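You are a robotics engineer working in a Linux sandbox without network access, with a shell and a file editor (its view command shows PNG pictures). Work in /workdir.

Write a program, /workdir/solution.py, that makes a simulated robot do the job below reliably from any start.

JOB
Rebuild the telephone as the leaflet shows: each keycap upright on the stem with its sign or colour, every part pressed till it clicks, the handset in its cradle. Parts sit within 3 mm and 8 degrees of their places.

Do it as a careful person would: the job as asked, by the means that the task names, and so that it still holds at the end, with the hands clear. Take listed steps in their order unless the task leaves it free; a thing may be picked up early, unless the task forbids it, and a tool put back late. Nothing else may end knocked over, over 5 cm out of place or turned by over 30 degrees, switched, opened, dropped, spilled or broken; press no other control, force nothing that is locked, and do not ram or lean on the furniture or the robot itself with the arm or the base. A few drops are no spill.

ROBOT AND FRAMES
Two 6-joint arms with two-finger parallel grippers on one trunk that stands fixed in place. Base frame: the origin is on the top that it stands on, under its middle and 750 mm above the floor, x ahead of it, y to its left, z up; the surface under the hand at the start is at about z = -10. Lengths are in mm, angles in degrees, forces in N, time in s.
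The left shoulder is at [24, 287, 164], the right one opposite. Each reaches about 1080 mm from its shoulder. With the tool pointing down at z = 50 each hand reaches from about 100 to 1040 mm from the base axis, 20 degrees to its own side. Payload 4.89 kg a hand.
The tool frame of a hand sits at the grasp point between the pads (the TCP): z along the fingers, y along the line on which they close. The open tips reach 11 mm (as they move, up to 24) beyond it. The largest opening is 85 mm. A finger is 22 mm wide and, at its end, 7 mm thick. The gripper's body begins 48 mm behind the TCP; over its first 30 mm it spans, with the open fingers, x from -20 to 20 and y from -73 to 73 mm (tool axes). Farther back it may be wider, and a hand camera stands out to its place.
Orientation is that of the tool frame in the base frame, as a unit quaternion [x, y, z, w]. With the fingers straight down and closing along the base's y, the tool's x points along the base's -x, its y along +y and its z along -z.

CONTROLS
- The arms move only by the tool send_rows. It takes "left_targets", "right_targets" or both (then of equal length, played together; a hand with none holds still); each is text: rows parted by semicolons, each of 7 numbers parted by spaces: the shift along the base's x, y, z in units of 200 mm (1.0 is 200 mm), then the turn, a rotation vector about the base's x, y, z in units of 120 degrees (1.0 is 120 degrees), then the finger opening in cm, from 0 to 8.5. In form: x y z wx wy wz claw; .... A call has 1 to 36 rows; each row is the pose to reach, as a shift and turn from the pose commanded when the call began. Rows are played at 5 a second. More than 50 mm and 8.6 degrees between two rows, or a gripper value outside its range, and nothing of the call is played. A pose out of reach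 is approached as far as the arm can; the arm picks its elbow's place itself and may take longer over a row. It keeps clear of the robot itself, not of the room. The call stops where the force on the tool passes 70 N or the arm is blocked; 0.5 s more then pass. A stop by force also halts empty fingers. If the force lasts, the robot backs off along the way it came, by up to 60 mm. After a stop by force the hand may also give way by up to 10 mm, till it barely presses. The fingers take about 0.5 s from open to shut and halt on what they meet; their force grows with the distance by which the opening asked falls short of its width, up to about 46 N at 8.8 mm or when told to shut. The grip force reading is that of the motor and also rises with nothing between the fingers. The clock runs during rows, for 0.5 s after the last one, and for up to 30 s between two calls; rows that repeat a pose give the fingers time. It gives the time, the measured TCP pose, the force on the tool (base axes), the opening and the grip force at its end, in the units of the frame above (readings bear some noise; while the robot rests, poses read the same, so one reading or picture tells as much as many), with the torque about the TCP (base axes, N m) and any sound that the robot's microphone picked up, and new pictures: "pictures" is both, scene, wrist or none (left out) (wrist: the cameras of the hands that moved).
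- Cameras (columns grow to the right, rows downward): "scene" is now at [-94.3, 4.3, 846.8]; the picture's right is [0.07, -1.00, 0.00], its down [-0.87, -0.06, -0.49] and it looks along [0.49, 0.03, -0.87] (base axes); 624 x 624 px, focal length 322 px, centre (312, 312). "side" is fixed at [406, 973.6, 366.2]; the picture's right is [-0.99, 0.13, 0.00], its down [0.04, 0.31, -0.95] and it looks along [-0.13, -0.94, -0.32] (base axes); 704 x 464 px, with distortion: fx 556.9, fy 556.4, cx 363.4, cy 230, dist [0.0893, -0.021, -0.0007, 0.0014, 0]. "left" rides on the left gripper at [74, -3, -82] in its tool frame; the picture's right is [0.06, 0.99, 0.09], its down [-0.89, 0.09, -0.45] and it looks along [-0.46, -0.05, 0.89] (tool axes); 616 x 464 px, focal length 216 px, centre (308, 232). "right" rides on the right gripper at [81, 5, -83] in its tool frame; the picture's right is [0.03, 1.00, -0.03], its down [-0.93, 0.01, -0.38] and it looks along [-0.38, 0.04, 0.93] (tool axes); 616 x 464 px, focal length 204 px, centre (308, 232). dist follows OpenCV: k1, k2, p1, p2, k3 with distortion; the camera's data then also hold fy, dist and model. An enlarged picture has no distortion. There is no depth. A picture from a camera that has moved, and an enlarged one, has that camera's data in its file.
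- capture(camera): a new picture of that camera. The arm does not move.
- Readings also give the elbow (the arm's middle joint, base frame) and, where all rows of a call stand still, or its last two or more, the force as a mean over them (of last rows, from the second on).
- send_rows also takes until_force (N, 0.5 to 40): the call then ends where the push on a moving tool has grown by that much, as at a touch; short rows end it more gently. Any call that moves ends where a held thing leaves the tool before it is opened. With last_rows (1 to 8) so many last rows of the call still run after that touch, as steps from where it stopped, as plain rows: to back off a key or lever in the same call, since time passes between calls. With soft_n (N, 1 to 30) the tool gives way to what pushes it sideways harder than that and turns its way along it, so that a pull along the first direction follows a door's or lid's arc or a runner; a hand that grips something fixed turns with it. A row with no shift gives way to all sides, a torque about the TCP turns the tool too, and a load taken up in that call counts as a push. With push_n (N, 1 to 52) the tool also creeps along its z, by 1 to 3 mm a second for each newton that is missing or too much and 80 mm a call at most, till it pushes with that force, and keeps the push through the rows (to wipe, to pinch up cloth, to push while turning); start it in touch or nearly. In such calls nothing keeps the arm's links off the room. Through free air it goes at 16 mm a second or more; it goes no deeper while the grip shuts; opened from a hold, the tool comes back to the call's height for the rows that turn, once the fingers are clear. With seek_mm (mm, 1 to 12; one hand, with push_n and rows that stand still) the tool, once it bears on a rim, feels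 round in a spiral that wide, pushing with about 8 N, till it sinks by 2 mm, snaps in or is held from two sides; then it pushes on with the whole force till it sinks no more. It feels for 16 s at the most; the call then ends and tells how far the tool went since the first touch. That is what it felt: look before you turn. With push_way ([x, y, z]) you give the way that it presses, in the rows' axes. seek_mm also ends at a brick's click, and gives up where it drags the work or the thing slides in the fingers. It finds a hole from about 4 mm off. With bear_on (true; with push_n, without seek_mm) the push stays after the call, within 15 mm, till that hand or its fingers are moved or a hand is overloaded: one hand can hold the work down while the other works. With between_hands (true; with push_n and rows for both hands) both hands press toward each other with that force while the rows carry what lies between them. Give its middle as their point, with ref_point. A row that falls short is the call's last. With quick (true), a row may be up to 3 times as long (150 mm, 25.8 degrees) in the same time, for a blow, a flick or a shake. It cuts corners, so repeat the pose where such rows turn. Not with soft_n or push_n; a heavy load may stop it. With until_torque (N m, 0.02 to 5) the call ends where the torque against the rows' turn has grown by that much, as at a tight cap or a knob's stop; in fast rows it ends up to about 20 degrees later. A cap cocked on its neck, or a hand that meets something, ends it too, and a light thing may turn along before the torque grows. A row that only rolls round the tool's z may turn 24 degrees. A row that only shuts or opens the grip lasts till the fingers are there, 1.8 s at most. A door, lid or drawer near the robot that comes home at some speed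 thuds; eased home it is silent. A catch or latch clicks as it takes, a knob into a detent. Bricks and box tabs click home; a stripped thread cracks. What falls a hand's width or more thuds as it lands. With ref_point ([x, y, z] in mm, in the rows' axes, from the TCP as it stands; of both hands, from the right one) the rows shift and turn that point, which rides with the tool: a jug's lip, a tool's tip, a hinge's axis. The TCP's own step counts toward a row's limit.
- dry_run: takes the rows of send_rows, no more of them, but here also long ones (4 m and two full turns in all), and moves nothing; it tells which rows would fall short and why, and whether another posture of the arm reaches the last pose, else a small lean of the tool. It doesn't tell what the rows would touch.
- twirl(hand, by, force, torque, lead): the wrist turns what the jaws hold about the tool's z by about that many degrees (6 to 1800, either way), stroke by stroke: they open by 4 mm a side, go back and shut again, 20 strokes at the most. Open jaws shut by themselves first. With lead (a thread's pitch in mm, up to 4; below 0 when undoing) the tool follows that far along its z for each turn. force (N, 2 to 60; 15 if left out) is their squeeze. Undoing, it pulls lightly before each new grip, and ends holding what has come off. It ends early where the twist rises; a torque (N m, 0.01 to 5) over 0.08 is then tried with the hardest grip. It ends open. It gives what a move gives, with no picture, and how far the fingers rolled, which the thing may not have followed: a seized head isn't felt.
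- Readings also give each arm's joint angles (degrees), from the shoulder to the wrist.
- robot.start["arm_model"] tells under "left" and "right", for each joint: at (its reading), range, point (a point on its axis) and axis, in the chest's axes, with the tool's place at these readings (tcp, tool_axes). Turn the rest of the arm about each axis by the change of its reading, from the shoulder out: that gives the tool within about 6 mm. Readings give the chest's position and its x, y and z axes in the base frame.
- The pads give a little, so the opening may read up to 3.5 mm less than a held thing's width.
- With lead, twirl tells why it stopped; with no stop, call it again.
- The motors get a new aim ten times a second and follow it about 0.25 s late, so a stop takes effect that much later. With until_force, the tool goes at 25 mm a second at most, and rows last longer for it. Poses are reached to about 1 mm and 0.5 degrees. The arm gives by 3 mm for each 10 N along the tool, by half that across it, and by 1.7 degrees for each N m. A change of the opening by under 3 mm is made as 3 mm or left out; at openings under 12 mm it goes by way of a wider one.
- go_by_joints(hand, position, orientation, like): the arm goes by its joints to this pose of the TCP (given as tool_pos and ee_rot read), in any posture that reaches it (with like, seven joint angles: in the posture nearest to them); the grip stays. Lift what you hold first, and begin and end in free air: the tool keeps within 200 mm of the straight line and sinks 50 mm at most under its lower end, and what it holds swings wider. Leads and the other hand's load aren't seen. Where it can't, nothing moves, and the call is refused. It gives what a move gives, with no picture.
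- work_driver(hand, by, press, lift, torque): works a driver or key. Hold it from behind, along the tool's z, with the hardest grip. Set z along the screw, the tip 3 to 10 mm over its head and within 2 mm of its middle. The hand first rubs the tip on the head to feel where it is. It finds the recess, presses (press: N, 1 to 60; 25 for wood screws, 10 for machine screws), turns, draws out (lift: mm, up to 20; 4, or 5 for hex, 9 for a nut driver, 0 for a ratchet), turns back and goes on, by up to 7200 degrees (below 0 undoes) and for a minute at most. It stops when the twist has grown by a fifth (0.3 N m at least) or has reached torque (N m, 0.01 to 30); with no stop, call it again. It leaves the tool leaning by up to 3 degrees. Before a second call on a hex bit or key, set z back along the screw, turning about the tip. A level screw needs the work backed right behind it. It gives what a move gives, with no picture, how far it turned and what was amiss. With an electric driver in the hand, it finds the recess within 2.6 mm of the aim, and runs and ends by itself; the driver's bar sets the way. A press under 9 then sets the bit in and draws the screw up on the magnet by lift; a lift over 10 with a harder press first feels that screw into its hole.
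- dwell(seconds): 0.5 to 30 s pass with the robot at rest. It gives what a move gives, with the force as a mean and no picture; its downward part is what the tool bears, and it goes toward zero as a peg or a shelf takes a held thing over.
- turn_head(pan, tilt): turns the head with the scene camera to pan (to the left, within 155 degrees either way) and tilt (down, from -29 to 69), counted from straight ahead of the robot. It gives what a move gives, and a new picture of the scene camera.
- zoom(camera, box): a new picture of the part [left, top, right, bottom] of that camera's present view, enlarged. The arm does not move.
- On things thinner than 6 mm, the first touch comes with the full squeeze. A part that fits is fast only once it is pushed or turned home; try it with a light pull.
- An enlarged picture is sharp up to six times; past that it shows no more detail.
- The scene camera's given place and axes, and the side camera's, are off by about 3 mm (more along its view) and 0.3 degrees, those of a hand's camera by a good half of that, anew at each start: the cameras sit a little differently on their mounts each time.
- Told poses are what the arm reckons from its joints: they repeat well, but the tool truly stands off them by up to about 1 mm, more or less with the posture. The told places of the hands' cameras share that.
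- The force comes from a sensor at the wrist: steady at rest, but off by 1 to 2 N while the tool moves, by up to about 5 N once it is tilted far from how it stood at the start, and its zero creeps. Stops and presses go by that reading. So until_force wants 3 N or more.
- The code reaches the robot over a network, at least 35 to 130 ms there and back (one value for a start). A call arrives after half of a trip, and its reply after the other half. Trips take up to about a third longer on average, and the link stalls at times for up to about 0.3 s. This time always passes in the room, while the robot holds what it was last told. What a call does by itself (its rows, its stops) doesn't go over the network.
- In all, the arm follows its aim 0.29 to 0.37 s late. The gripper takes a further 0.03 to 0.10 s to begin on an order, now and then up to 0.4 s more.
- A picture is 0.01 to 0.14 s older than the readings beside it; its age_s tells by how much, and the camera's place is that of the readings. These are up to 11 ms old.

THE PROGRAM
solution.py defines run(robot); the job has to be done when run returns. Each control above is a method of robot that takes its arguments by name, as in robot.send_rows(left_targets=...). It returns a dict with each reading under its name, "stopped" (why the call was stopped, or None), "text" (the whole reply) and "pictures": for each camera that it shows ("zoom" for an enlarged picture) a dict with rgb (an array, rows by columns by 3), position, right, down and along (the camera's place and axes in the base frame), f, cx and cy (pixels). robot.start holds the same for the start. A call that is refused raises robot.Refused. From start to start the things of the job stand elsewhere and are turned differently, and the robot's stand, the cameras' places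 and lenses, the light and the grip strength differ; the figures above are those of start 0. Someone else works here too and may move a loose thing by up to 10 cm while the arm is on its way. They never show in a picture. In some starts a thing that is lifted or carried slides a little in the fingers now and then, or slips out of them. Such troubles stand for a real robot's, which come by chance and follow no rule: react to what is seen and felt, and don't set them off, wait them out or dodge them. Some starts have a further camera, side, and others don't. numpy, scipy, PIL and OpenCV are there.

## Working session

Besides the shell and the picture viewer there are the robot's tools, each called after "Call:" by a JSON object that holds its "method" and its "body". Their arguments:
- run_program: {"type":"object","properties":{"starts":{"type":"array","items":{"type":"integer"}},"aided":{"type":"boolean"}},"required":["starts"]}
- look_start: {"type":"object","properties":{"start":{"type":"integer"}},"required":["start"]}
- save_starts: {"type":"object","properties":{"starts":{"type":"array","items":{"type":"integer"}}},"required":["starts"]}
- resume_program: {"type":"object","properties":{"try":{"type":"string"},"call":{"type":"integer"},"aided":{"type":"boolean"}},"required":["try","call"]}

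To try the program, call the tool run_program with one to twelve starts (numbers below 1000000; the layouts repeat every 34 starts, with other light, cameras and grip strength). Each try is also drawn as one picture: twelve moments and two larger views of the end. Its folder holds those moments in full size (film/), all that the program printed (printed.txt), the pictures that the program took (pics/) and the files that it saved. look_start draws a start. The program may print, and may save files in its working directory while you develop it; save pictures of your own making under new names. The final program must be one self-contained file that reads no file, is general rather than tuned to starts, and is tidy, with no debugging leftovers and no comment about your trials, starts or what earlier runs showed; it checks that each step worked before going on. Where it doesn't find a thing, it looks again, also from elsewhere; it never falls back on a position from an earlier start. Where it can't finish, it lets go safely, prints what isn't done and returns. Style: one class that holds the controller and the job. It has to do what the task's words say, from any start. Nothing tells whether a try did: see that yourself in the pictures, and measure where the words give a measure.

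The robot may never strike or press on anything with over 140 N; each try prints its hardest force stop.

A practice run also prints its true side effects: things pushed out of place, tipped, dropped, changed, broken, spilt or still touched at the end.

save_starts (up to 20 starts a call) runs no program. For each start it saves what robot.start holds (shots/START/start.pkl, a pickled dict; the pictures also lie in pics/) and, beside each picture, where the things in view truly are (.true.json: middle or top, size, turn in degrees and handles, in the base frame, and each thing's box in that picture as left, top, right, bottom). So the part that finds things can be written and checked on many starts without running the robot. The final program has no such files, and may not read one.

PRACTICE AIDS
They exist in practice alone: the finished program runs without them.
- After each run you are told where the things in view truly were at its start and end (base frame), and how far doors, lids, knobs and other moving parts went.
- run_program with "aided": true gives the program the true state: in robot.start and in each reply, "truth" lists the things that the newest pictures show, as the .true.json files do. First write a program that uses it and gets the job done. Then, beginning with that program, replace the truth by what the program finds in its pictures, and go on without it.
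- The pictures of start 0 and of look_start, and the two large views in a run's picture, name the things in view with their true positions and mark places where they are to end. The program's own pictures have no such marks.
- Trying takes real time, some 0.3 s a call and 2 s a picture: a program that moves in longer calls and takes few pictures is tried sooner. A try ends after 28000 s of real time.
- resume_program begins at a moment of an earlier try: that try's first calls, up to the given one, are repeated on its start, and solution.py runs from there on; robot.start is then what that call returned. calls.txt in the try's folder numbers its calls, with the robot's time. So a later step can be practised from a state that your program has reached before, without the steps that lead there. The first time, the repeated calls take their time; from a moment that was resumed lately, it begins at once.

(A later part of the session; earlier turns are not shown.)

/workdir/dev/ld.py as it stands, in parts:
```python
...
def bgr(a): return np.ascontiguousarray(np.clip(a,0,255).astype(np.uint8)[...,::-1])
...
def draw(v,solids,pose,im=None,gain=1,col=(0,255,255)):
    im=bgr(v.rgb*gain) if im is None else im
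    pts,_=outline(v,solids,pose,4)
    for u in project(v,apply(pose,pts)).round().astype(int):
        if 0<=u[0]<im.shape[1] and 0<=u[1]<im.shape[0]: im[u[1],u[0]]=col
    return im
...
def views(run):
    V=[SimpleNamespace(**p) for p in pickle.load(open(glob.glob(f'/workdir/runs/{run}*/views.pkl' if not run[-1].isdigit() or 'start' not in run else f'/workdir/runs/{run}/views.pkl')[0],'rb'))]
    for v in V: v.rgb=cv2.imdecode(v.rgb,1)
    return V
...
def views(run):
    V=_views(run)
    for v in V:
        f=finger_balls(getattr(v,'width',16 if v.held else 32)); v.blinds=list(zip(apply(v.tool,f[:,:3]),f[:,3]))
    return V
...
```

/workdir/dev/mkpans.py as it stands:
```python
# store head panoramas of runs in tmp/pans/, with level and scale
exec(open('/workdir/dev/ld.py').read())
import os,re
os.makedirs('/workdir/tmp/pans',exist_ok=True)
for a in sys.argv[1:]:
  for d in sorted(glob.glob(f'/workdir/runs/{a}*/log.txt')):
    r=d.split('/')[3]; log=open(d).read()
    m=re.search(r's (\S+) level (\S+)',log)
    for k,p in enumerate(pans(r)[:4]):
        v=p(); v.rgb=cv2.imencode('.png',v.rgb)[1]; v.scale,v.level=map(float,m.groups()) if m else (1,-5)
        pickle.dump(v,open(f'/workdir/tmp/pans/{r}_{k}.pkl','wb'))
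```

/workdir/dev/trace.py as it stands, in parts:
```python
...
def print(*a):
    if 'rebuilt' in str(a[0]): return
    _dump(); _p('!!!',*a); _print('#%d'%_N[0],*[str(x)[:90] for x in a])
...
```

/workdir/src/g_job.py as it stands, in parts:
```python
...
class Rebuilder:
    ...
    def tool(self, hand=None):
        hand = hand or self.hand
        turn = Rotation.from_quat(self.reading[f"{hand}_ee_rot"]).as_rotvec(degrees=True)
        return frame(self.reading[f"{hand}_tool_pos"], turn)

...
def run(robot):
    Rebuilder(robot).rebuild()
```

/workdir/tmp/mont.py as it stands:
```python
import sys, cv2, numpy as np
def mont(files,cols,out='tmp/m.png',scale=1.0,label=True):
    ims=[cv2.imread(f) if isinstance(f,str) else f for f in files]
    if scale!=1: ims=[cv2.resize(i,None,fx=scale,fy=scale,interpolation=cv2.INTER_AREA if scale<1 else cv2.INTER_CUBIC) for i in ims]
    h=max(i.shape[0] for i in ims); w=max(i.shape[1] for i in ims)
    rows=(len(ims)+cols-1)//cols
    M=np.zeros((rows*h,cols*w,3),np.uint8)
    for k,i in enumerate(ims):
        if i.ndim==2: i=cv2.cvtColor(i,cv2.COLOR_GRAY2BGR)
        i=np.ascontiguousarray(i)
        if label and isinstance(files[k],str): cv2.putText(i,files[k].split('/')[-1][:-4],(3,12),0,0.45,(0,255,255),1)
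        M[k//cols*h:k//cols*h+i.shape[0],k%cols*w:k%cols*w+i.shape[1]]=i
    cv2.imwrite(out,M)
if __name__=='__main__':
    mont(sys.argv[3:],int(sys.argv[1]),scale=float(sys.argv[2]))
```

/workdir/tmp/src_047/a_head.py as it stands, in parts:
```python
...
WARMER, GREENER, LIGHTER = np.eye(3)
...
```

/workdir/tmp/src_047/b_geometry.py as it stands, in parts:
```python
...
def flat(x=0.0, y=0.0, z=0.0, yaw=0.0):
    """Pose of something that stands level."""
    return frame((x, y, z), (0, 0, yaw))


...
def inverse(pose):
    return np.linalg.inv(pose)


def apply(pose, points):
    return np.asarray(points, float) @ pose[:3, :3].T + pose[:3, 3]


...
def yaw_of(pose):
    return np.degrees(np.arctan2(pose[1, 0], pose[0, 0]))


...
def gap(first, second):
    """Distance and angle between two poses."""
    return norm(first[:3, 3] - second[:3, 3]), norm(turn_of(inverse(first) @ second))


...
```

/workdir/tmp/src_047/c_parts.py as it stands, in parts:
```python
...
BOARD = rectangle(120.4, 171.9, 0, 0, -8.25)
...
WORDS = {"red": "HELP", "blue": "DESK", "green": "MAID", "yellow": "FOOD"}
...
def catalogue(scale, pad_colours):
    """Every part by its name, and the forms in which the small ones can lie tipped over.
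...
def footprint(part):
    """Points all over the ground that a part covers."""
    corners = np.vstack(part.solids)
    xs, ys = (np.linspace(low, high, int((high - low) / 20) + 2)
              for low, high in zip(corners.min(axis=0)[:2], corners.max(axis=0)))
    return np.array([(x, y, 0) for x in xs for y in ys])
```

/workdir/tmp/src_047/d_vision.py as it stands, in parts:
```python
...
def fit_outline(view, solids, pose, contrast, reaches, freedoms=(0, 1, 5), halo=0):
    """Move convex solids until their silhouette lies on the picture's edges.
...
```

```bash
cd /workdir && export OMP_NUM_THREADS=1 OPENBLAS_NUM_THREADS=1 && python dev/mkpans.py 051 >/dev/null; rm -rf runs/051*/pics; awk '/> mount face plate/{f=1} f' runs/051_start356/log.txt | grep -v 'route via\|> seen_grip\|> park\|> approach\|> measure' | cut -c1-130 | head -150
```

```text
  > mount face plate
      #314 t=461.8 r n=19 [359.9, -306.5, 89.5] F [0.0, 2.0, 0.7] w 24.4   
      pic 74 #315
      fit_large (359.7 -302.2 -4.5|22.9) 0.965
  < approach right w 15.4 lean -0 cost 4.2 direct True
  > pick
      #316 t=463.8 r n=5 [359.8, -302.2, 44.9] F [-0.7, 1.3, 1.4] w 24.4   
      #317 t=465.5 r n=5 [359.6, -302.1, 26.2] F [-0.3, 1.3, 1.0] w 24.4   
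      #318 t=466.9 r n=2 [359.5, -302.1, 26.2] F [-0.5, 1.7, 0.4] w 15.2   
      pic 75 #319
      fit_outline (360.1 -302.1 -4.5|22.9) d(0.4 -0.2 -0.0|-0.0) 0.93
  < seen_grip (-0.6 -0.2 30.7|-180.0) d0.4
  > lift
      #320 t=468.7 r n=5 [359.3, -302.2, 144.8] F [-0.5, 1.6, 0.4] w 0.0  stopped in row 5 (right hand): the held thing left the t
!!! face plate: it has slipped out of the fingers
  > survey
      #321 t=475.4 r n=27 [-73.8, -175.0, 704.2] F [-0.2, 1.9, 0.4] w 20.0   
  < survey phone (154.4 95.3 26.2|-179.3) s 0.962 missing [] {'handset': '(374.1 444.2 -4.5|84.7)', 'hook cap': '(401.0 108.5 -4.5
  > mount face plate
      #340 t=492.4 r n=24 [357.5, -294.7, 90.8] F [-0.2, 1.0, 0.7] w 24.8   
      pic 76 #341
      fit_large (358.3 -290.4 -4.5|26.2) 0.949
  < approach right w 15.4 lean -0 cost 4.1 direct True
  > pick
      #342 t=494.4 r n=5 [358.3, -290.2, 45.0] F [-0.4, 1.2, 0.2] w 24.8   
      #343 t=496.1 r n=5 [358.2, -290.3, 25.5] F [-0.5, 1.4, 0.4] w 24.8   
      #344 t=497.5 r n=2 [358.3, -290.3, 25.8] F [-0.4, 1.4, 1.1] w 15.2   
      pic 77 #345
      fit_outline (358.6 -290.3 -4.5|26.2) d(0.4 -0.2 0.0|-0.0) 0.93
  < seen_grip (-0.4 -0.2 30.3|-180.0) d0.4
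  > lift
      #346 t=499.3 r n=5 [358.0, -290.3, 144.4] F [-0.6, 1.4, -0.2] w 15.2   
  < pick held (-0.4 -0.2 30.3|-180.0)
  > insert
      #347 t=504.3 r n=21 [75.0, 64.6, 144.4] F [0.1, 1.0, -0.7] w 15.2   
      pic 78 #348
      fit_outline (77.8 64.2 114.1|-179.3) d(-3.0 0.4 0.0|0.0) 0.62
!!! face plate: it has slid in the fingers
  > set_down
      #349 t=509.1 r n=13 [439.8, 329.6, 144.8] F [-0.7, 1.4, -0.7] w 15.2   
      #350 t=517.0 r n=36 [439.9, 329.8, 37.0] F [0.3, 1.4, 0.6] w 15.2   
      #351 t=518.6 r n=4 [439.9, 330.1, 34.1] F [0.2, 1.2, 2.8] w 15.2  stopped in row 4 (right hand): the force on the tool chang
      #352 t=519.9 r n=2 [440.0, 330.1, 34.1] F [0.1, 1.7, 0.7] w 19.1   
      #353 t=521.3 r n=3 [439.7, 329.9, 98.0] F [-0.4, 0.3, 0.1] w 19.1   
  > survey
      #354 t=527.2 r n=25 [-73.5, -175.4, 704.5] F [-0.5, 1.7, -0.1] w 19.1   
  < survey phone (154.4 94.0 26.2|-179.4) s 0.962 missing [] {'handset': '(374.1 444.2 -4.5|84.7)', 'hook cap': '(401.0 108.6 -4.5
  > mount face plate
      #373 t=544.6 r n=26 [442.5, 329.8, 89.9] F [-0.5, 1.6, 0.6] w 24.4   
      pic 79 #374
      fit_large (440.1 330.3 -4.5|89.7) 0.902
  < approach right w 15.4 lean -0 cost 2.9 direct True
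  > pick
      #375 t=546.6 r n=5 [439.6, 330.2, 45.3] F [-0.1, 1.5, 0.5] w 24.4   
      #376 t=548.3 r n=5 [439.6, 330.1, 25.5] F [-0.4, 1.4, 1.3] w 24.4   
      #377 t=549.7 r n=2 [439.6, 330.1, 25.7] F [-0.1, 1.2, 0.8] w 15.2   
      pic 80 #378
      fit_outline (439.9 330.9 -4.5|89.8) d(0.4 -0.2 -0.0|-0.1) 0.93
  < seen_grip (-0.6 -0.2 30.2|-179.9) d0.5
  > lift
      #379 t=551.5 r n=5 [440.0, 329.9, 145.1] F [0.2, 1.6, -0.3] w 15.2   
  < pick held (-0.6 -0.2 30.2|-179.9)
  > insert
      #380 t=554.9 r n=13 [75.2, 63.7, 144.4] F [0.1, 1.9, 0.1] w 15.2   
      pic 81 #381
      fit_outline (74.5 63.8 114.2|-179.2) d(-0.0 -0.0 -0.0|0.0) 0.93
  < seen_grip (-0.6 -0.2 30.2|-180.0) d0.0
  > track_phone face plate
      pic 82 #382
      fit_outline (155.8 94.8 26.2|-179.2) d(-1.4 -0.8 0.0|0.2) 0.50
!!! face plate: the telephone is not where it was
  > set_down
      #383 t=559.8 r n=13 [440.0, 328.6, 144.6] F [-0.5, 1.3, -0.2] w 15.2   
      #384 t=567.7 r n=36 [439.7, 329.5, 36.9] F [-0.2, 0.6, 0.0] w 15.2   
      #385 t=569.3 r n=4 [439.6, 329.1, 25.8] F [-1.1, 1.5, 1.7] w 15.2   
      #386 t=570.8 r n=2 [439.7, 329.1, 25.5] F [0.7, 1.3, 3.2] w 19.1   
      #387 t=572.2 r n=3 [439.4, 329.0, 88.7] F [-0.5, 1.5, 0.2] w 19.1   
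  > survey
      #388 t=578.0 r n=25 [-74.2, -174.7, 704.6] F [0.4, 2.1, 0.6] w 19.1   
  < survey phone (154.4 94.0 26.2|-179.4) s 0.962 missing [] {'handset': '(374.2 444.2 -4.5|84.7)', 'hook cap': '(401.1 108.5 -4.5
  > mount face plate
      #407 t=594.9 r n=25 [442.2, 329.3, 90.2] F [-0.4, 1.2, 0.6] w 24.4   
      pic 83 #408
      fit_large (439.6 329.4 -4.5|89.9) 0.888
  < approach right w 15.4 lean -0 cost 2.9 direct True
  > pick
      #409 t=596.9 r n=5 [439.2, 329.5, 45.3] F [-0.1, 1.4, 1.3] w 24.4   
      #410 t=598.6 r n=5 [439.5, 329.7, 26.1] F [0.0, 1.3, 0.8] w 24.4   
      #411 t=600.0 r n=2 [439.4, 329.7, 26.2] F [-0.8, 0.8, 2.3] w 15.6   
      pic 84 #412
      fit_outline (439.6 329.8 -4.5|90.0) d(0.4 -0.2 0.0|0.1) 0.93
  < seen_grip (-0.2 -0.2 30.7|179.9) d0.5
  > lift
      #413 t=601.8 r n=5 [439.3, 329.7, 145.2] F [0.0, 1.6, -0.4] w 15.6   
  < pick held (-0.2 -0.2 30.7|179.9)
  > insert
      #414 t=605.2 r n=13 [74.9, 64.1, 145.3] F [0.2, 1.7, -0.2] w 15.6   
      pic 85 #415
      fit_outline (74.6 64.2 114.6|-179.5) d(0.0 -0.0 0.0|-0.1) 0.93
  < seen_grip (-0.2 -0.2 30.7|179.9) d0.0
  > track_phone face plate
      pic 86 #416
      fit_outline (155.5 94.7 26.2|-179.2) d(-1.0 -0.7 0.0|0.2) 0.52
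      #417 t=606.9 r n=4 [156.1, 65.5, 144.8] F [0.4, 1.5, -0.4] w 15.6   
  > slip_on 80.22963155553813
      #418 t=610.9 r n=17 [155.5, 66.0, 72.5] F [0.2, 1.2, -0.7] w 15.2  stopped in row 17 (right hand): the force on the tool cha
!!! face plate: it does not slip onto its seat
      #419 t=612.2 r n=3 [155.6, 66.1, 142.6] F [-0.2, 1.0, 0.0] w 15.2   
  > set_down
      #420 t=616.7 r n=12 [349.8, -210.7, 145.1] F [-0.3, 2.2, 0.6] w 15.2   
      #421 t=624.6 r n=36 [350.3, -210.6, 36.9] F [0.1, 1.0, 0.3] w 15.2   
      #422 t=626.2 r n=4 [350.6, -210.7, 30.9] F [0.2, 1.1, 0.3] w 15.2  stopped in row 4 (right hand): the force on the tool chan
      #423 t=627.6 r n=2 [350.7, -210.7, 30.8] F [0.2, 1.6, 0.7] w 19.1   
      #424 t=629.0 r n=3 [350.5, -210.7, 94.9] F [-0.2, 1.2, 0.6] w 19.1   
  > survey
      #425 t=636.2 r n=30 [-74.2, -174.6, 705.2] F [0.4, 1.5, 0.5] w 19.1   
  < survey phone (154.4 94.0 26.2|-179.4) s 0.962 missing [] {'handset': '(374.2 444.2 -4.5|84.7)', 'face plate': '(351.1 -214.5 -
  > mount face plate
      #444 t=654.1 r n=31 [350.8, -214.4, 89.6] F [0.2, 1.4, 1.0] w 24.4   
      pic 87 #445
      fit_large (350.8 -210.9 -4.5|134.8) 0.994
  < approach right w 15.4 lean -0 cost 2.6 direct True
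  > pick
      #446 t=656.0 r n=5 [351.1, -211.1, 44.8] F [-0.3, 1.3, 1.5] w 24.4   
      #447 t=657.8 r n=5 [351.1, -210.1, 26.3] F [0.3, 1.0, 1.1] w 24.4   
      #448 t=659.1 r n=2 [351.1, -210.1, 26.3] F [0.0, 1.3, 1.2] w 15.2   
      pic 88 #449
      fit_outline (351.4 -210.9 -4.5|134.7) d(-0.3 0.2 0.0|0.0) 0.93
  < seen_grip (-0.7 -0.2 30.8|-0.0) d0.4
  > lift
      #450 t=661.0 r n=5 [350.4, -210.5, 145.5] F [0.1, 1.8, 0.6] w 15.2   
  < pick held (-0.7 -0.2 30.8|-0.0)
  > insert
      #451 t=664.0 r n=11 [234.3, 66.5, 145.1] F [0.1, 0.1, 0.2] w 15.2   
      pic 89 #452
      fit_outline (235.2 66.4 114.3|-179.3) d(0.0 -0.0 -0.0|-0.0) 0.93
  < seen_grip (-0.7 -0.2 30.8|0.0) d0.0
  > track_phone face plate
      pic 90 #453
      fit_outline (154.7 94.6 26.2|-179.2) d(-0.3 -0.6 0.0|0.2) 0.52
!!! face plate: the telephone is not where it was
  > set_down
      #454 t=668.2 r n=11 [349.4, -208.8, 145.5] F [0.0, 1.7, 0.5] w 15.2   
      #455 t=676.1 r n=36 [349.4, -208.8, 40.1] F [0.0, 1.1, 0.6] w 15.2   
      #456 t=677.9 r n=5 [349.5, -209.0, 26.1] F [-0.2, 1.6, 0.4] w 15.2   
      #457 t=679.2 r n=2 [349.6, -208.9, 25.1] F [-0.1, 1.2, 0.7] w 19.1   
      #458 t=680.6 r n=3 [349.0, -209.2, 89.5] F [0.5, 1.3, 0.8] w 19.1   
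  > survey
      #459 t=688.0 r n=31 [-74.1, -175.1, 704.9] F [0.1, 1.4, 0.3] w 19.1   
  < survey phone (154.4 95.2 26.2|-179.3) s 0.962 missing [] {'handset': '(374.1 444.2 -4.5|84.7)', 'face plate': '(350.0 -212.9 -
```

```bash
cd /workdir && export OMP_NUM_THREADS=1 OPENBLAS_NUM_THREADS=1 && sed -n '/^def tones/,$p' src/d_vision.py | sed -n '1,200p' | sed -n '/^def outline/,$p'; sed -n '/^def tones/,/^$/p' src/d_vision.py; for r in runs/051* runs/046* runs/036*; do [ -f $r/log.txt ] && echo $(basename $r) $(grep -A2 'track_phone face plate' $r/log.txt | grep fit_outline | awk '{print $NF}') '| keys' $(grep -A2 'track_phone [0-9#*A-Z]' $r/log.txt | grep fit_outline | awk '{print $NF}' | sort | sed -n '1,2p;$p'); done; python - <<'E'
exec(open('/workdir/dev/ld.py').read())
V=views('051_start356')
mont([draw(V[i],[V[i].scale*BOARD],V[i].phone,gain=1.3) for i in (82,90)]+[bgr(V[i].rgb*1.3) for i in (78,85)],2,scale=1)
E
```

```text
def outline(view, solids, pose, spacing):
    """Points (in the solids' own frame) on their joint silhouette, and its outward normals."""
    flats = [project(view, apply(pose, solid)).astype(np.float32) for solid in solids]
    hulls = [cv2.convexHull(pixels, returnPoints=False)[:, 0] for pixels in flats]
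    points, normals = [], []
    for own, (solid, pixels, hull) in enumerate(zip(solids, flats, hulls)):
        others = [flats[k][hulls[k]] for k in range(len(solids)) if k != own]
        for first, second in zip(hull, np.roll(hull, -1)):
            side = pixels[second] - pixels[first]
            count = min(int(round(norm(side) / spacing)), 80)
            for share in (np.arange(count) + 0.5) / max(count, 1):
                pixel = (pixels[first] + share * side).tolist()
                if all(cv2.pointPolygonTest(other, pixel, True) < -3 for other in others):
                    points.append(solid[first] + share * (solid[second] - solid[first]))
                    normals.append(np.array([side[1], -side[0]]) / norm(side))
    return np.reshape(points, (-1, 3)), np.reshape(normals, (-1, 2))


def find_edges(view, solids, pose, contrast, reach):
    """Search across a silhouette for the steepest outward fall of the tone 'contrast'."""
    points, normals = outline(view, solids, pose, 6)
    seen = in_sight(view, apply(pose, points))
    points, normals = points[seen], normals[seen]
    pixels = project(view, apply(pose, points))
    if not len(points):
        return SimpleNamespace(points=points, normals=normals, pixels=pixels, sought=0)
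    half = max(reach * density_at(view, pose[:3, 3]), 2.0) + 4
    steps = np.arange(-half, half + 0.1, 0.5)
    across = pixels[:, None] + normals[:, None] * steps[:, None]
    along = (normals[:, ::-1] * (1, -1))[:, None]
    strips = [sample(view, across + along * k) for k in range(-2, 3)]
    profile = tones(np.mean(strips, axis=0)) @ contrast
    fall = -ndimage.gaussian_filter1d(profile, 2.4, axis=1, order=1)[:, 8:-8]
    best = fall.argmax(axis=1)
    rows, peak = np.arange(len(best)), np.clip(best, 1, fall.shape[1] - 2)
    before, top, after = (fall[rows, peak + k] for k in (-1, 0, 1))
    offset = steps[peak + 8] + 0.25 * (before - after) / np.minimum(before - 2 * top + after, -1e-9)
    found = (best == peak) & (top > 0.008)
    return SimpleNamespace(points=points[found], normals=normals[found], sought=len(points),
                           pixels=(pixels + normals * offset[:, None])[found])


def edge_misses(view, edges, pose, scale=1.0):
    """How far, in pixels, the found edges lie from the model's."""
    return ((project(view, apply(pose, edges.points * scale)) - edges.pixels)
            * edges.normals).sum(axis=1)


def fit_outline(view, solids, pose, contrast, reaches, freedoms=(0, 1, 5), halo=0):
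    """Move convex solids until their silhouette lies on the picture's edges.

    Blur may grow or shrink the silhouette all round by up to 'halo' pixels.
    Returns the pose and the share of the silhouette that agrees with the picture.
    """
    def misses(x):
        return edge_misses(view, edges, nudge(pose, freedoms, x[1:])) + halo * np.tanh(x[0])

    for reach in reaches:
        edges = find_edges(view, solids, pose, contrast, reach)
        if len(edges.points) < 8:
            return pose, 0.0
        slack = max(0.4, 0.2 * reach * density_at(view, pose[:3, 3]))
        best = least_squares(lambda x: np.append(misses(x), 0.02 * x), np.zeros(len(freedoms) + 1),
                             loss="cauchy", f_scale=slack, max_nfev=15).x
        share = (abs(misses(best)) < max(1.5, 2 * slack)).sum() / edges.sought
        pose = nudge(pose, freedoms, best[1:])
    return pose, share


def align(view, solids, pose, contrast, reach):
    """Shift a silhouette to where all its sides show an edge, so that no inner edge misleads."""
    points, normals = outline(view, solids, pose, 4)
    shifts = reach * np.mgrid[-1:1:49j, -1:1:49j, :1].reshape(3, -1).T
    pixels = project(view, apply(pose, points + shifts[:, None]))
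    inner, outer = (tones(sample(view, pixels + step * normals)) for step in (-2.5, 2.5))
    votes = np.arcsinh((inner - outer) @ contrast / 0.1).sum(axis=1)
    return pose @ frame(shifts[votes.argmax()])
def tones(rgb):
    """Warmth, greenness and lightness on a log scale; shade changes only the last."""
    logs = np.log(np.asarray(rgb, np.float32) + 4)
    return logs @ np.float32([[1, -0.5, 1 / 3], [0, 1, 1 / 3], [-1, -0.5, 1 / 3]])

051_start347 0.61 | keys 0.92 0.95 1.00
051_start348 0.76 | keys 0.94 0.96 1.00
051_start349 0.70 | keys 0.93 0.95 1.00
051_start350 0.64 | keys 0.90 0.91 1.00
051_start351 0.72 | keys 0.93 0.95 1.00
051_start352 0.70 | keys 0.89 0.90 1.00
051_start353 0.75 | keys 0.91 0.93 1.00
051_start354 0.59 | keys 0.95 0.96 1.00
051_start355 1.00 | keys 0.95 0.95 1.00
051_start356 0.50 0.52 0.52 0.51 0.51 0.51 | keys 0.64 0.72 1.00
051_start357 1.00 | keys 0.93 0.99 1.00
051_start358 0.69 | keys 0.92 0.94 1.00
046_start340 0.72 | keys 0.48 0.89 1.00
046_start341 1.00 | keys 0.95 0.95 1.00
046_start342 0.70 | keys 0.93 0.95 1.00
046_start343 0.72 | keys 0.94 0.95 1.00
046_start344 0.58 0.70 | keys 0.96 0.96 1.00
046_start345 0.70 | keys 0.96 0.96 1.00
046_start346 0.72 | keys 0.95 0.96 1.00
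046_start359 0.70 | keys 0.97 0.97 1.00
046_start363 0.71 | keys 0.94 0.94 1.00
046_start370 | keys 0.39 0.92 1.00
```

View /workdir/tmp/m.png

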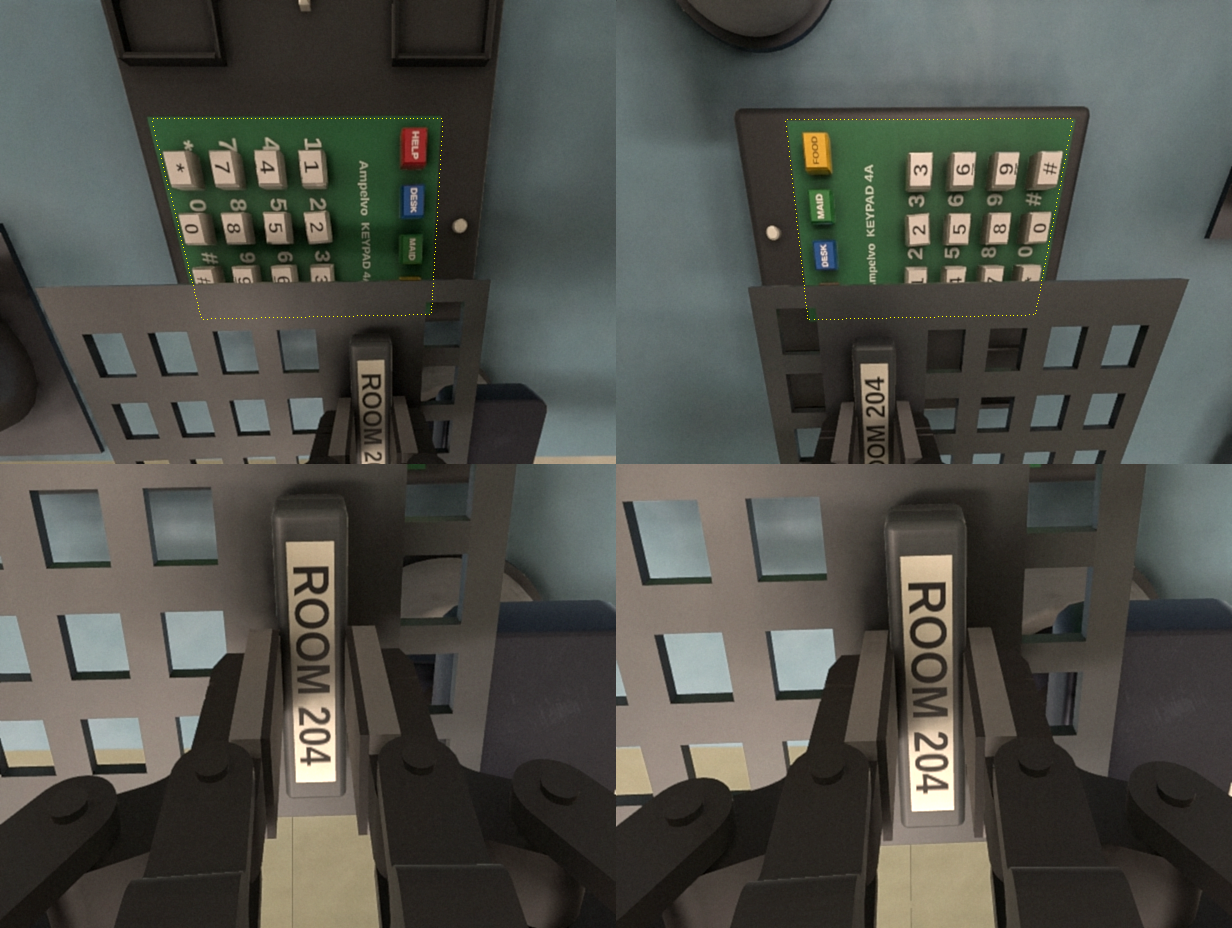

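```bash
cd /workdir && grep '#418 ' runs/051_start356/log.txt | cut -c1-500; grep -B7 'close on it squarely' runs/051_start356/log.txt | cut -c1-150;  for r in runs/051* runs/046*; do echo $(basename $r) $(awk '/track_phone face plate/{f=1} f&&/slip_on/{g=1} g&&/#/{print $4,$7,$9,$10,$11,$14,$17,"|"; n++} n>=2{exit}' $r/log.txt); done; grep -n -A12 'def in_sight' src/d_vision.py; grep -B8 -A3 '!!!' runs/051_start348/log.txt | cut -c1-170
```

```text
      #418 t=610.9 r n=17 [155.5, 66.0, 72.5] F [0.2, 1.2, -0.7] w 15.2  stopped in row 17 (right hand): the force on the tool changed by as much as was asked; the commanded pose now lies on the row's line, as far along as the tool got {'stopped in row 17 (right hand)': "the force on the tool changed by as much as was asked; the commanded pose now lies on the row's line, as far along as the tool got"}
      fit_large (349.6 -209.5 -4.5|135.1) 0.992
  < approach right w 15.4 lean -0 cost 2.6 direct True
  > pick
      #480 t=707.4 r n=5 [349.6, -209.2, 44.7] F [0.4, 1.2, 0.7] w 24.4   
      #481 t=709.1 r n=5 [349.7, -209.3, 26.3] F [0.5, 1.5, 0.6] w 24.4   
      #482 t=710.5 r n=2 [349.7, -209.3, 26.2] F [0.5, 1.5, 0.5] w 0.0   
      #483 t=711.8 r n=2 [349.7, -209.3, 26.2] F [0.5, 1.6, 0.6] w 24.8   
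!!! face plate: the fingers did not close on it squarely
051_start347 n=17 61.1] [0.1, 0.7, -0.4] | n=4 60.8] [-1.3, 6.6, 23.4] |
051_start348 n=17 59.0] [0.0, -0.2, 0.4] | n=4 58.0] [-4.6, -4.9, 23.8] |
051_start349 n=17 63.1] [-0.4, -1.0, 0.7] | n=4 62.8] [-6.0, -5.1, 27.8] |
051_start350 n=17 62.6] [-0.5, -0.1, 0.2] | n=4 62.2] [-7.3, -3.8, 29.8] |
051_start351 n=17 56.3] [0.3, 1.0, -0.1] | n=4 55.9] [-3.3, 5.9, 21.1] |
051_start352 n=17 64.4] [-1.8, 1.3, -0.4] stopped 17 | n=4 64.0] [-8.3, 1.5, 28.7] |
051_start353 n=17 58.0] [0.4, 1.2, -0.4] stopped 17 | n=4 57.6] [-4.2, 7.3, 24.8] |
051_start354 n=17 60.0] [-0.7, 0.0, 0.2] | n=4 58.4] [-7.1, 5.1, 21.8] snap |
051_start355 n=17 63.3] [-0.1, -0.1, 0.6] | n=4 62.8] [-4.5, 3.4, 22.7] |
051_start356 n=17 72.5] [0.2, 1.2, -0.7] stopped 17 | n=3 142.6] [-0.2, 1.0, 0.0] |
051_start357 n=17 56.8] [0.2, 0.8, -0.7] | n=4 56.5] [-4.8, 5.3, 22.6] |
051_start358 n=17 64.4] [-0.9, 0.1, 0.9] stopped 17 | n=4 64.1] [-7.9, -2.6, 27.8] |
046_start340 n=17 55.0] [-0.6, -0.4, 0.0] | n=4 53.6] [-6.8, 4.8, 24.1] snap |
046_start341 n=17 55.1] [0.5, 0.7, 1.5] stopped 17 | n=4 53.8] [-2.3, 6.6, 23.7] snap |
046_start342 n=18 57.3] [-0.8, -0.1, 0.7] | n=4 56.9] [-4.3, 1.0, 28.3] |
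046_start343 n=17 58.9] [0.8, 0.7, 1.0] | n=4 58.3] [-4.3, -2.0, 26.0] |
046_start344 n=17 73.9] [1.2, -0.5, 2.4] stopped 17 | n=2 73.8] [-0.5, -0.2, 13.6] |
046_start345 n=17 57.1] [-0.2, 0.7, 0.6] stopped 17 | n=4 55.6] [-4.4, 5.8, 25.1] snap |
046_start346 n=18 59.6] [0.0, 0.1, -0.5] | n=4 59.1] [-5.3, 6.2, 24.2] |
046_start359 n=18 60.8] [-0.2, -0.7, 0.4] | n=4 60.4] [-2.9, -5.3, 26.5] |
046_start363 n=17 57.1] [0.1, -0.4, 0.2] stopped 17 | n=4 56.8] [-4.4, 2.1, 25.6] |
046_start370
19:def in_sight(view, points):
20-    """Which points lie well inside the picture, and behind none of its blinds."""
21-    pixels, rays = project(view, points), points - view.pose[:3, 3]
22-    seen = ((pixels > 6) & (pixels < np.array(view.rgb.shape[1::-1]) - 7)).all(axis=1)
23-    for centre, radius in view.blinds:
24-        seen &= norm(np.cross(rays, centre - view.pose[:3, 3])) > radius * norm(rays)
25-    return seen
26-
27-
28-def onto_level(view, pixels, z):
29-    """Where the rays through these pixels meet the level z."""
30-    pixels = np.atleast_2d(pixels)
31-    rays = np.column_stack([pixels, np.ones(len(pixels))]) @ (
      #364 t=550.2 r n=13 [298.2, 375.8, 97.7] F [-0.3, -0.4, 0.9] w 42.9   
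  > measure handset
      pic 82 #365
      fit_large (297.1 376.4 -8.0|172.2) 0.997
  < approach right w 34.1 lean -0 cost 2.5 direct True
  > pick
      #366 t=552.1 r n=4 [296.9, 376.4, 73.0] F [0.9, 0.4, 1.2] w 42.9   
      #367 t=554.2 r n=9 [296.9, 376.8, 49.7] F [0.7, 0.0, 1.3] w 42.9  stopped in row 8 (right hand): the force on the tool changed by as much as was asked; the commande
!!! handset: the fingers came down on something
      #368 t=555.4 r n=2 [296.8, 376.2, 85.0] F [0.3, 0.4, -0.2] w 42.9   
  > survey
  > park
```

```bash
cd /workdir && grep -A8 'close on it squarely' runs/051_start356/log.txt | grep '< survey' | grep -o "'face plate[^)]*)"; grep -A6 '!!!' runs/051_start348/log.txt | grep '< survey' | cut -c1-150;  awk '/> mount face plate/{f=1} /> mount (knob|hook)/{f=0} f' runs/046_start344/log.txt | grep -v 'route via\|> seen_grip\|> park\|> approach\|> measure' | cut -c1-120 | head -100
```

```text
'face plate': '(328.6 -267.9 -4.5|135.2)
  < survey phone (381.3 -12.5 26.1|6.9) s 1.064 missing [] {'handset': '(312.7 317.7 -8.0|171.8)'}
  > mount face plate
      #332 t=468.6 l n=11 [442.7, -385.6, 91.0] F [0.1, 0.0, 1.2] w 25.6   
      pic 75 #333
      fit_large (441.6 -388.9 -4.3|84.2) 1.000
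  < approach left w 16.6 lean -15 cost 15.4 direct True
  > pick
      #334 t=470.6 l n=5 [442.0, -385.9, 47.2] F [0.3, 0.0, 1.4] w 25.6   
      #335 t=472.5 l n=6 [442.2, -386.1, 27.0] F [0.3, 0.5, 1.1] w 25.6   
      #336 t=473.9 l n=2 [442.1, -386.0, 27.2] F [0.0, -0.2, 1.2] w 16.4   
      pic 76 #337
      fit_outline (441.9 -389.0 -4.3|84.5) d(-0.1 -0.1 0.0|0.1) 1.00
  < seen_grip (5.3 0.1 31.2|-0.1) d0.1
  > lift
      #338 t=475.7 l n=5 [442.0, -385.8, 146.1] F [-0.1, -0.4, -0.1] w 16.4   
  < pick held (5.3 0.1 31.2|-0.1)
  > insert
      #339 t=479.1 l n=13 [256.3, 28.6, 146.3] F [0.6, -0.8, 0.6] w 16.4   
      pic 77 #340
      fit_outline (253.5 27.7 114.8|14.6) d(0.0 -0.0 -0.0|0.0) 1.00
  < seen_grip (5.3 0.1 31.2|-0.1) d0.0
  > track_phone face plate
      pic 78 #341
      fit_outline (330.5 15.7 28.8|14.2) d(-5.9 0.2 0.0|-0.1) 0.58
      #342 t=480.9 l n=4 [325.9, 46.0, 146.2] F [0.3, -0.7, 0.7] w 16.4   
  > slip_on 77.83947859528328
      #343 t=484.9 l n=17 [326.3, 46.3, 73.9] F [1.2, -0.5, 2.4] w 16.4  stopped in row 17 (left hand): the force on the
  > press 17
      #344 t=486.1 l n=2 [326.6, 46.3, 73.8] F [-0.5, -0.2, 13.6] w 16.4   
      #345 t=487.1 l n=1 [326.9, 46.1, 73.7] F [0.2, -1.2, 21.7] w 16.4   
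      #346 t=488.0 l n=1 [326.5, 46.1, 73.7] F [2.2, -0.3, 4.0] w 16.4   
      #347 t=489.0 l n=1 [326.2, 46.1, 76.7] F [0.5, 0.2, -0.2] w 16.4   
      #348 t=490.4 l n=5 [326.0, 46.5, 73.9] F [1.0, -0.3, 2.4] w 16.4  stopped in row 4 (left hand): the force on the t
  > press 17
      #349 t=491.5 l n=2 [326.4, 46.4, 73.9] F [-3.6, 1.2, 18.4] w 16.4   
      #350 t=492.5 l n=1 [326.7, 47.4, 73.9] F [0.4, -1.1, 2.1] w 16.4   
      #351 t=493.4 l n=1 [326.6, 47.4, 77.3] F [0.5, -0.3, 0.0] w 16.4   
      #352 t=494.8 l n=5 [325.7, 47.8, 73.7] F [0.7, 0.1, 1.5] w 16.4  stopped in row 4 (left hand): the force on the to
  > press 17
      #353 t=496.0 l n=2 [326.5, 47.5, 73.9] F [-3.4, 2.7, 18.3] w 16.4   
      #354 t=496.9 l n=1 [325.3, 48.0, 73.7] F [1.2, 0.0, 2.2] w 16.4   
      #355 t=497.9 l n=1 [325.2, 48.0, 77.3] F [0.7, -0.5, -0.4] w 16.4   
      #356 t=499.3 l n=5 [325.3, 45.9, 73.9] F [0.8, -0.2, 1.2] w 16.4  stopped in row 4 (left hand): the force on the t
  > press 17
      #357 t=500.5 l n=2 [325.7, 45.8, 73.9] F [-3.4, 1.4, 16.6] w 16.4   
      #358 t=501.4 l n=1 [325.0, 45.7, 73.9] F [1.1, -0.3, 2.2] w 16.4   
      #359 t=502.4 l n=1 [324.6, 45.6, 77.4] F [0.5, -0.7, 0.4] w 16.4   
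      #360 t=503.8 l n=5 [326.6, 47.5, 73.6] F [1.0, -0.1, 1.2] w 16.4  stopped in row 5 (left hand): the force on the t
  > press 17
      #361 t=505.0 l n=2 [326.8, 47.4, 73.6] F [-0.3, 3.0, 20.6] w 16.4   
      #362 t=505.9 l n=1 [326.0, 47.3, 73.8] F [0.5, -0.5, 1.7] w 16.4   
      #363 t=506.9 l n=1 [325.6, 47.4, 77.1] F [0.6, -0.5, 0.5] w 16.4   
      #364 t=508.3 l n=5 [324.7, 46.2, 73.6] F [0.6, -0.7, 2.6] w 16.4  stopped in row 4 (left hand): the force on the t
  > press 17
      #365 t=509.5 l n=2 [324.8, 46.2, 73.5] F [-1.6, 2.9, 19.5] w 16.4   
      #366 t=510.4 l n=1 [324.2, 46.2, 73.5] F [0.7, 0.4, 3.5] w 16.4   
      #367 t=511.4 l n=1 [324.1, 46.4, 77.1] F [0.6, -0.2, 0.2] w 16.4   
      #368 t=512.9 l n=5 [325.7, 46.5, 74.0] F [1.3, -0.8, 2.5] w 16.4  stopped in row 4 (left hand): the force on the t
  > press 17
      #369 t=514.0 l n=2 [326.0, 46.1, 73.8] F [-3.2, 3.0, 17.0] w 16.4   
      #370 t=514.9 l n=1 [325.5, 46.2, 74.0] F [0.5, 0.1, 2.8] w 16.4   
      #371 t=515.9 l n=1 [325.6, 46.3, 76.5] F [0.7, -0.4, -0.1] w 16.4   
!!! face plate: it does not slip onto its seat
      #372 t=517.2 l n=3 [325.5, 46.4, 143.2] F [1.1, 0.1, 0.0] w 16.4   
  > set_down
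      #373 t=520.9 l n=11 [472.0, -270.4, 145.5] F [0.9, 0.0, 0.6] w 16.4   
      #374 t=528.9 l n=36 [473.5, -269.9, 38.2] F [0.2, -0.5, 0.3] w 16.4   
      #375 t=530.4 l n=4 [473.1, -270.0, 26.8] F [0.6, 0.4, 2.0] w 16.4   
      #376 t=531.7 l n=2 [473.3, -270.0, 26.0] F [1.0, -0.4, 1.6] w 20.4   
      #377 t=533.1 l n=3 [472.8, -270.2, 89.8] F [0.7, -0.2, 0.5] w 20.4   
  > survey
      #378 t=539.0 l n=25 [-74.0, 174.9, 704.5] F [-0.4, -0.5, 0.1] w 20.4   
  < survey phone (335.7 17.2 28.8|14.1) s 1.036 missing [] {'handset': '(229.9 368.8 -4.3|89.7)', 'knob': '(70.2 143.0 -
  > mount face plate
      #397 t=560.0 l n=25 [471.3, -269.5, 90.6] F [-0.4, 0.3, 0.9] w 25.6   
      pic 79 #398
      fit_large (469.9 -270.0 -4.3|-0.3) 0.997
  < approach left w 16.6 lean -0 cost 2.0 direct True
  > pick
      #399 t=562.0 l n=5 [469.5, -270.0, 47.0] F [-0.1, 0.2, 0.6] w 25.6   
      #400 t=563.9 l n=6 [469.4, -270.5, 26.5] F [-0.3, 0.2, 0.9] w 25.6   
      #401 t=565.2 l n=2 [469.3, -270.5, 26.7] F [-0.3, -0.1, 0.4] w 16.4   
      pic 80 #402
      fit_outline (469.6 -270.2 -4.3|-0.4) d(-0.3 0.1 0.0|0.1) 1.00
  < seen_grip (-0.2 0.1 31.0|179.9) d0.4
  > lift
      #403 t=567.1 l n=5 [469.6, -270.2, 145.9] F [-0.1, 0.1, -1.3] w 16.4   
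  < pick held (-0.2 0.1 31.0|179.9)
  > insert
      #404 t=570.1 l n=11 [405.3, 66.4, 145.8] F [0.3, -0.7, -0.4] w 16.4   
      pic 81 #405
      fit_outline (405.4 66.6 114.8|14.0) d(-0.0 -0.0 0.0|-0.0) 1.00
  < seen_grip (-0.2 0.1 31.0|179.9) d0.0
  > track_phone face plate
      pic 82 #406
      fit_outline (335.8 17.1 28.8|13.9) d(0.0 -0.1 0.0|-0.2) 0.70
      #407 t=571.8 l n=4 [327.8, 47.4, 145.8] F [-0.6, -0.1, -0.2] w 16.4   
  > slip_on 77.83947859528328
      #408 t=576.1 l n=17 [328.3, 46.8, 61.3] F [-1.0, 0.5, 0.9] w 16.4   
  > press 30
      #409 t=577.7 l n=4 [328.6, 46.6, 61.0] F [-6.7, 5.0, 28.1] w 16.4   
```

```bash
cd /workdir && export OMP_NUM_THREADS=1 OPENBLAS_NUM_THREADS=1 && cat > tmp/e1.py <<'E'
exec(open('/workdir/dev/ld.py').read())
import os
if not os.path.exists('/workdir/tmp/plateviews.pkl'):
    out=[]
    for r in sorted(glob.glob('/workdir/runs/0[345][0-9]_*/views.pkl')):
        r=r.split('/')[-2]
        if r[:3] not in('036','046','051'): continue
        V=views(r)
        for i,v in enumerate(V):
            if v.tag=='track_phone' and v.held and v.held[0] in('face plate','handset'): v.run=r; v.i=i; out.append(v)
    pickle.dump(out,open('/workdir/tmp/plateviews.pkl','wb'))
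W=pickle.load(open('/workdir/tmp/plateviews.pkl','rb'))
f=lambda p:'(%4.1f %4.1f|%4.1f)'%(*p[:2,3],yaw_of(p))
for v in W:
    if v.held[0]!='face plate': continue
    P=catalogue(v.scale,list(WORDS)); part=P['face plate']; mark=v.scale*BOARD
    base=list(v.blinds); row=[]
    keys=[apply(v.phone@P[n].seats[0],(0,0,6)) for n in v.seated]
    load=apply(v.tool@inverse(v.held[1]),footprint(part))
    for bl in ([],[(m,12) for m in load],[(m,12) for m in (*keys,*load)]):
        v.blinds=base+bl
        p,s=fit_outline(v,[mark],v.phone,GREENER,(5,3,1.5,1)); row.append('%s %.2f'%(f(inverse(v.phone)@p),s))
    wrong=[]
    for d in ((8,0),(-8,0),(0,8),(0,-8),(20,0),(-20,0),(0,20),(0,-20)):
        q,s=fit_outline(v,[mark],v.phone@flat(*d),GREENER,(5,3,1.5,1))
        if gap(q,p)[0]>1: wrong.append(s)
    print(v.run[-8:],v.i,*row,'wrong max %.2f'%max(wrong))
E
python tmp/e1.py
```

```text
start340 81 (-0.6 -0.4|-0.0) 0.72 (-0.6 -0.3|-0.0) 1.00 (-0.6 -0.3|-0.0) 1.00 wrong max 0.62
start341 77 (-0.8 -0.2|-0.3) 1.00 ( 0.8 -0.2|-0.3) 0.97 ( 0.4 -0.2|-0.2) 1.00 wrong max 1.00
start342 77 ( 0.0  2.9| 0.3) 0.70 ( 0.0  2.9| 0.3) 0.96 ( 0.0  2.8| 0.3) 0.96 wrong max 0.72
start343 83 (-0.5  0.3| 0.7) 0.72 (-0.5  0.3| 0.7) 0.98 (-0.5  0.3| 0.7) 0.98 wrong max 0.81
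start344 78 (-5.9  0.2|-0.1) 0.58 ( 1.4  0.2|-0.2) 1.00 ( 1.2  0.2|-0.2) 1.00 wrong max 1.00
start344 82 ( 0.0 -0.1|-0.2) 0.70 ( 0.0 -0.2|-0.2) 1.00 ( 0.0 -0.2|-0.2) 1.00 wrong max 0.62
start345 80 ( 0.1 -0.3|-0.6) 0.70 ( 0.1 -0.3|-0.6) 1.00 ( 0.1 -0.3|-0.6) 1.00 wrong max 0.69
start346 78 (-0.4 -0.2|-0.2) 0.72 (-0.4 -0.2|-0.2) 0.96 (-0.4 -0.2|-0.2) 0.96 wrong max 0.96
start359 78 ( 0.1  0.1| 0.9) 0.70 ( 0.1  0.1| 0.9) 0.98 ( 0.1  0.1| 0.9) 0.98 wrong max 0.74
start363 81 (-0.1 -0.3|-0.4) 0.71 (-0.1 -0.3|-0.4) 1.00 (-0.1 -0.3|-0.4) 1.00 wrong max 0.62
start347 77 ( 1.4  0.4|-0.4) 0.61 (-0.3  0.5|-0.4) 1.00 (-0.4  0.5|-0.5) 1.00 wrong max 1.00
start348 77 (-1.2  0.2| 0.9) 0.76 (-1.1  0.2| 0.9) 1.00 (-1.1  0.2| 0.9) 1.00 wrong max 0.73
start349 78 ( 0.1 -0.2| 0.1) 0.70 ( 0.1 -0.1| 0.1) 1.00 ( 0.1 -0.1| 0.1) 1.00 wrong max 0.63
start350 91 (-0.5 -0.9|-0.2) 0.64 (-0.4 -0.8|-0.1) 1.00 (-0.4 -0.8|-0.1) 1.00 wrong max 0.93
start351 78 ( 0.5 -0.3| 0.1) 0.72 ( 0.5 -0.3| 0.1) 1.00 ( 0.5 -0.3| 0.1) 1.00 wrong max 0.70
start352 77 (-0.9 -2.9| 0.1) 0.70 (-0.9 -2.9| 0.1) 1.00 (-0.9 -2.9| 0.1) 1.00 wrong max 0.64
start353 83 (-1.2 -1.1| 0.1) 0.75 (-1.2 -1.0| 0.1) 1.00 (-1.2 -1.0| 0.1) 1.00 wrong max 0.63
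start354 78 ( 0.1 -0.1| 0.2) 0.59 ( 0.2 -0.1| 0.2) 1.00 ( 0.2 -0.1| 0.2) 1.00 wrong max 1.00
start355 84 ( 0.8 -0.6|-0.2) 1.00 ( 1.2 -0.5|-0.2) 1.00 ( 0.8 -0.5| 0.0) 1.00 wrong max 1.00
start356 82 (-1.4 -0.8| 0.2) 0.50 (-1.3 -2.2| 0.2) 0.77 (-1.3 -2.2| 0.2) 0.77 wrong max 0.63
start356 86 (-1.0 -0.7| 0.2) 0.52 (-1.0 -1.8| 0.2) 0.80 (-1.0 -1.8| 0.2) 0.80 wrong max 0.62
start356 90 (-0.3 -0.6| 0.2) 0.52 (-0.3 -0.6| 0.2) 0.78 (-0.3 -0.6| 0.2) 0.78 wrong max 0.64
start356 95 ( 0.4  1.0| 0.3) 0.51 ( 0.4  0.9| 0.3) 0.77 ( 0.4  0.9| 0.3) 0.83 wrong max 0.62
start356 99 ( 0.1 -0.9| 0.1) 0.51 ( 0.1 -1.0| 0.1) 0.77 ( 0.1 -1.0| 0.1) 0.77 wrong max 0.62
start356 103 ( 0.1 -0.7| 0.1) 0.51 ( 0.1 -0.8| 0.2) 0.77 ( 0.1 -0.8| 0.2) 0.77 wrong max 0.62
start357 78 (-0.6 -0.7|-0.2) 1.00 (-0.2 -0.5|-0.5) 1.00 (-0.3 -0.6|-0.5) 1.00 wrong max 0.95
start358 77 ( 0.7  0.3| 0.9) 0.69 ( 0.7  0.4| 0.9) 1.00 ( 0.7  0.3| 0.9) 1.00 wrong max 0.63
```

```bash
cd /workdir && export OMP_NUM_THREADS=1 OPENBLAS_NUM_THREADS=1 && grep ' calibrate ' runs/051_start356/log.txt; awk '/ n=/{h=$3} /track_phone/{t=1} t&&/fit_outline/{print h,$0; t=0}' runs/051_start356/log.txt | cut -c1-90 | head -16; sed -n '/^def calibrate/,$p' src/e_finding.py; python - <<'E'
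exec(open('/workdir/dev/ld.py').read())
W=pickle.load(open('/workdir/tmp/plateviews.pkl','rb'))
ims=[]
for v in W:
    if v.held[0]=='face plate' and (v.run[-3:],v.i) in (('341',77),('344',78),('347',77),('354',78),('355',84),('350',91)):
        print(v.run,np.degrees(np.arcsin(v.held[1][2,0])).round()); ims.append(draw(v,[v.scale*BOARD],v.phone,gain=1.3))
mont(ims,3,scale=0.8)
E
```

```text
      calibrate [ 2.07 -1.98  4.64] [-0.13 -0.12 -0.13] phone (158.2 92.2 26.2|-179.5) s 0.9616 level -4.52
      calibrate [-1.09  1.03  1.31] [-0.11  0.06 -0.07] phone (158.2 92.8 27.9|-179.4) s 0.9616 level -2.83
r       fit_outline (158.6 92.4 27.9|-179.4) d(-0.3 0.4 0.0|0.1) 1.00
r       fit_outline (157.8 92.8 27.9|-179.4) d(0.8 -0.4 0.0|-0.1) 1.00
l       fit_outline (156.5 91.0 27.9|-179.6) d(1.3 1.8 0.0|-0.2) 0.88
l       fit_outline (157.3 90.1 27.9|-179.2) d(-0.8 0.9 0.0|0.4) 0.77
l       fit_outline (157.9 91.2 27.9|-179.2) d(-0.6 -1.1 0.0|-0.0) 0.64
l       fit_outline (157.2 92.0 27.9|-179.4) d(0.6 -0.8 0.0|-0.2) 0.72
l       fit_outline (157.0 92.0 27.9|-179.5) d(0.2 0.0 0.0|-0.1) 0.77
l       fit_outline (157.2 93.1 27.9|-179.5) d(-0.2 -1.2 0.0|0.0) 0.85
l       fit_outline (156.9 93.3 27.9|-179.2) d(0.3 -0.1 0.0|0.2) 0.86
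r       fit_outline (154.9 92.8 27.9|-178.9) d(1.9 0.4 0.0|0.3) 1.00
r       fit_outline (155.3 94.9 27.9|-179.3) d(-0.4 -2.1 0.0|-0.5) 1.00
r       fit_outline (155.1 95.1 27.9|-179.2) d(0.2 -0.1 0.0|0.1) 0.97
r       fit_outline (155.5 94.8 27.9|-179.2) d(-0.4 0.3 0.0|0.1) 0.97
r       fit_outline (155.2 94.8 27.9|-179.3) d(0.2 0.0 0.0|-0.1) 0.98
r       fit_outline (156.2 95.1 27.9|-179.5) d(-1.0 -0.3 0.0|-0.2) 0.96
r       fit_outline (155.0 95.2 27.9|-179.3) d(1.2 -0.1 0.0|0.2) 0.93
def calibrate(views, phone, scale, first):
    """Make several views of the circuit board agree; only the first camera sets scale and height.

    Returns the correction of the camera's pose, the telephone's pose and the scale.
    """
    board, found, pose = [scale * BOARD], [], phone
    for view in views:
        pose, _ = fit_outline(view, board, pose, GREENER, (12, 12, 6), (0, 1, 2, 5))
        leaning, share = fit_outline(view, board, pose, GREENER, (3, 1.5, 1), range(6))
        if share < 0.7:
            raise LookupError("the telephone is not where it was")
        found.append(find_edges(view, board, leaning, GREENER, 1))
    spread = [2, 2, 2, 0.15, 0.15, 0.15, 20, 20, 5] + ([20, 5] if first else [0.02, 0.005])

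    def unpack(x):
        return frame(x[:3], x[3:6]), nudge(phone, (0, 1, 5, 2), x[6:10]), scale * (1 + x[10] / 100)

    def misses(x):
        fix, place, size = unpack(x)
        fixed = [SimpleNamespace(lens=view.lens, pose=view.pose @ fix) for view in views]
        return np.concatenate([x / spread] + [edge_misses(view, edges, place, size / scale)
                                              for view, edges in zip(fixed, found)])

    solution = least_squares(misses, np.zeros(11), loss="soft_l1")
    if np.percentile(abs(solution.fun), 90) > 3:
        raise RuntimeError("the views of the telephone disagree")
    return unpack(solution.x)

046_start341 -15.0
046_start344 -15.0
051_start347 -15.0
051_start350 -0.0
051_start354 -0.0
051_start355 -15.0
```

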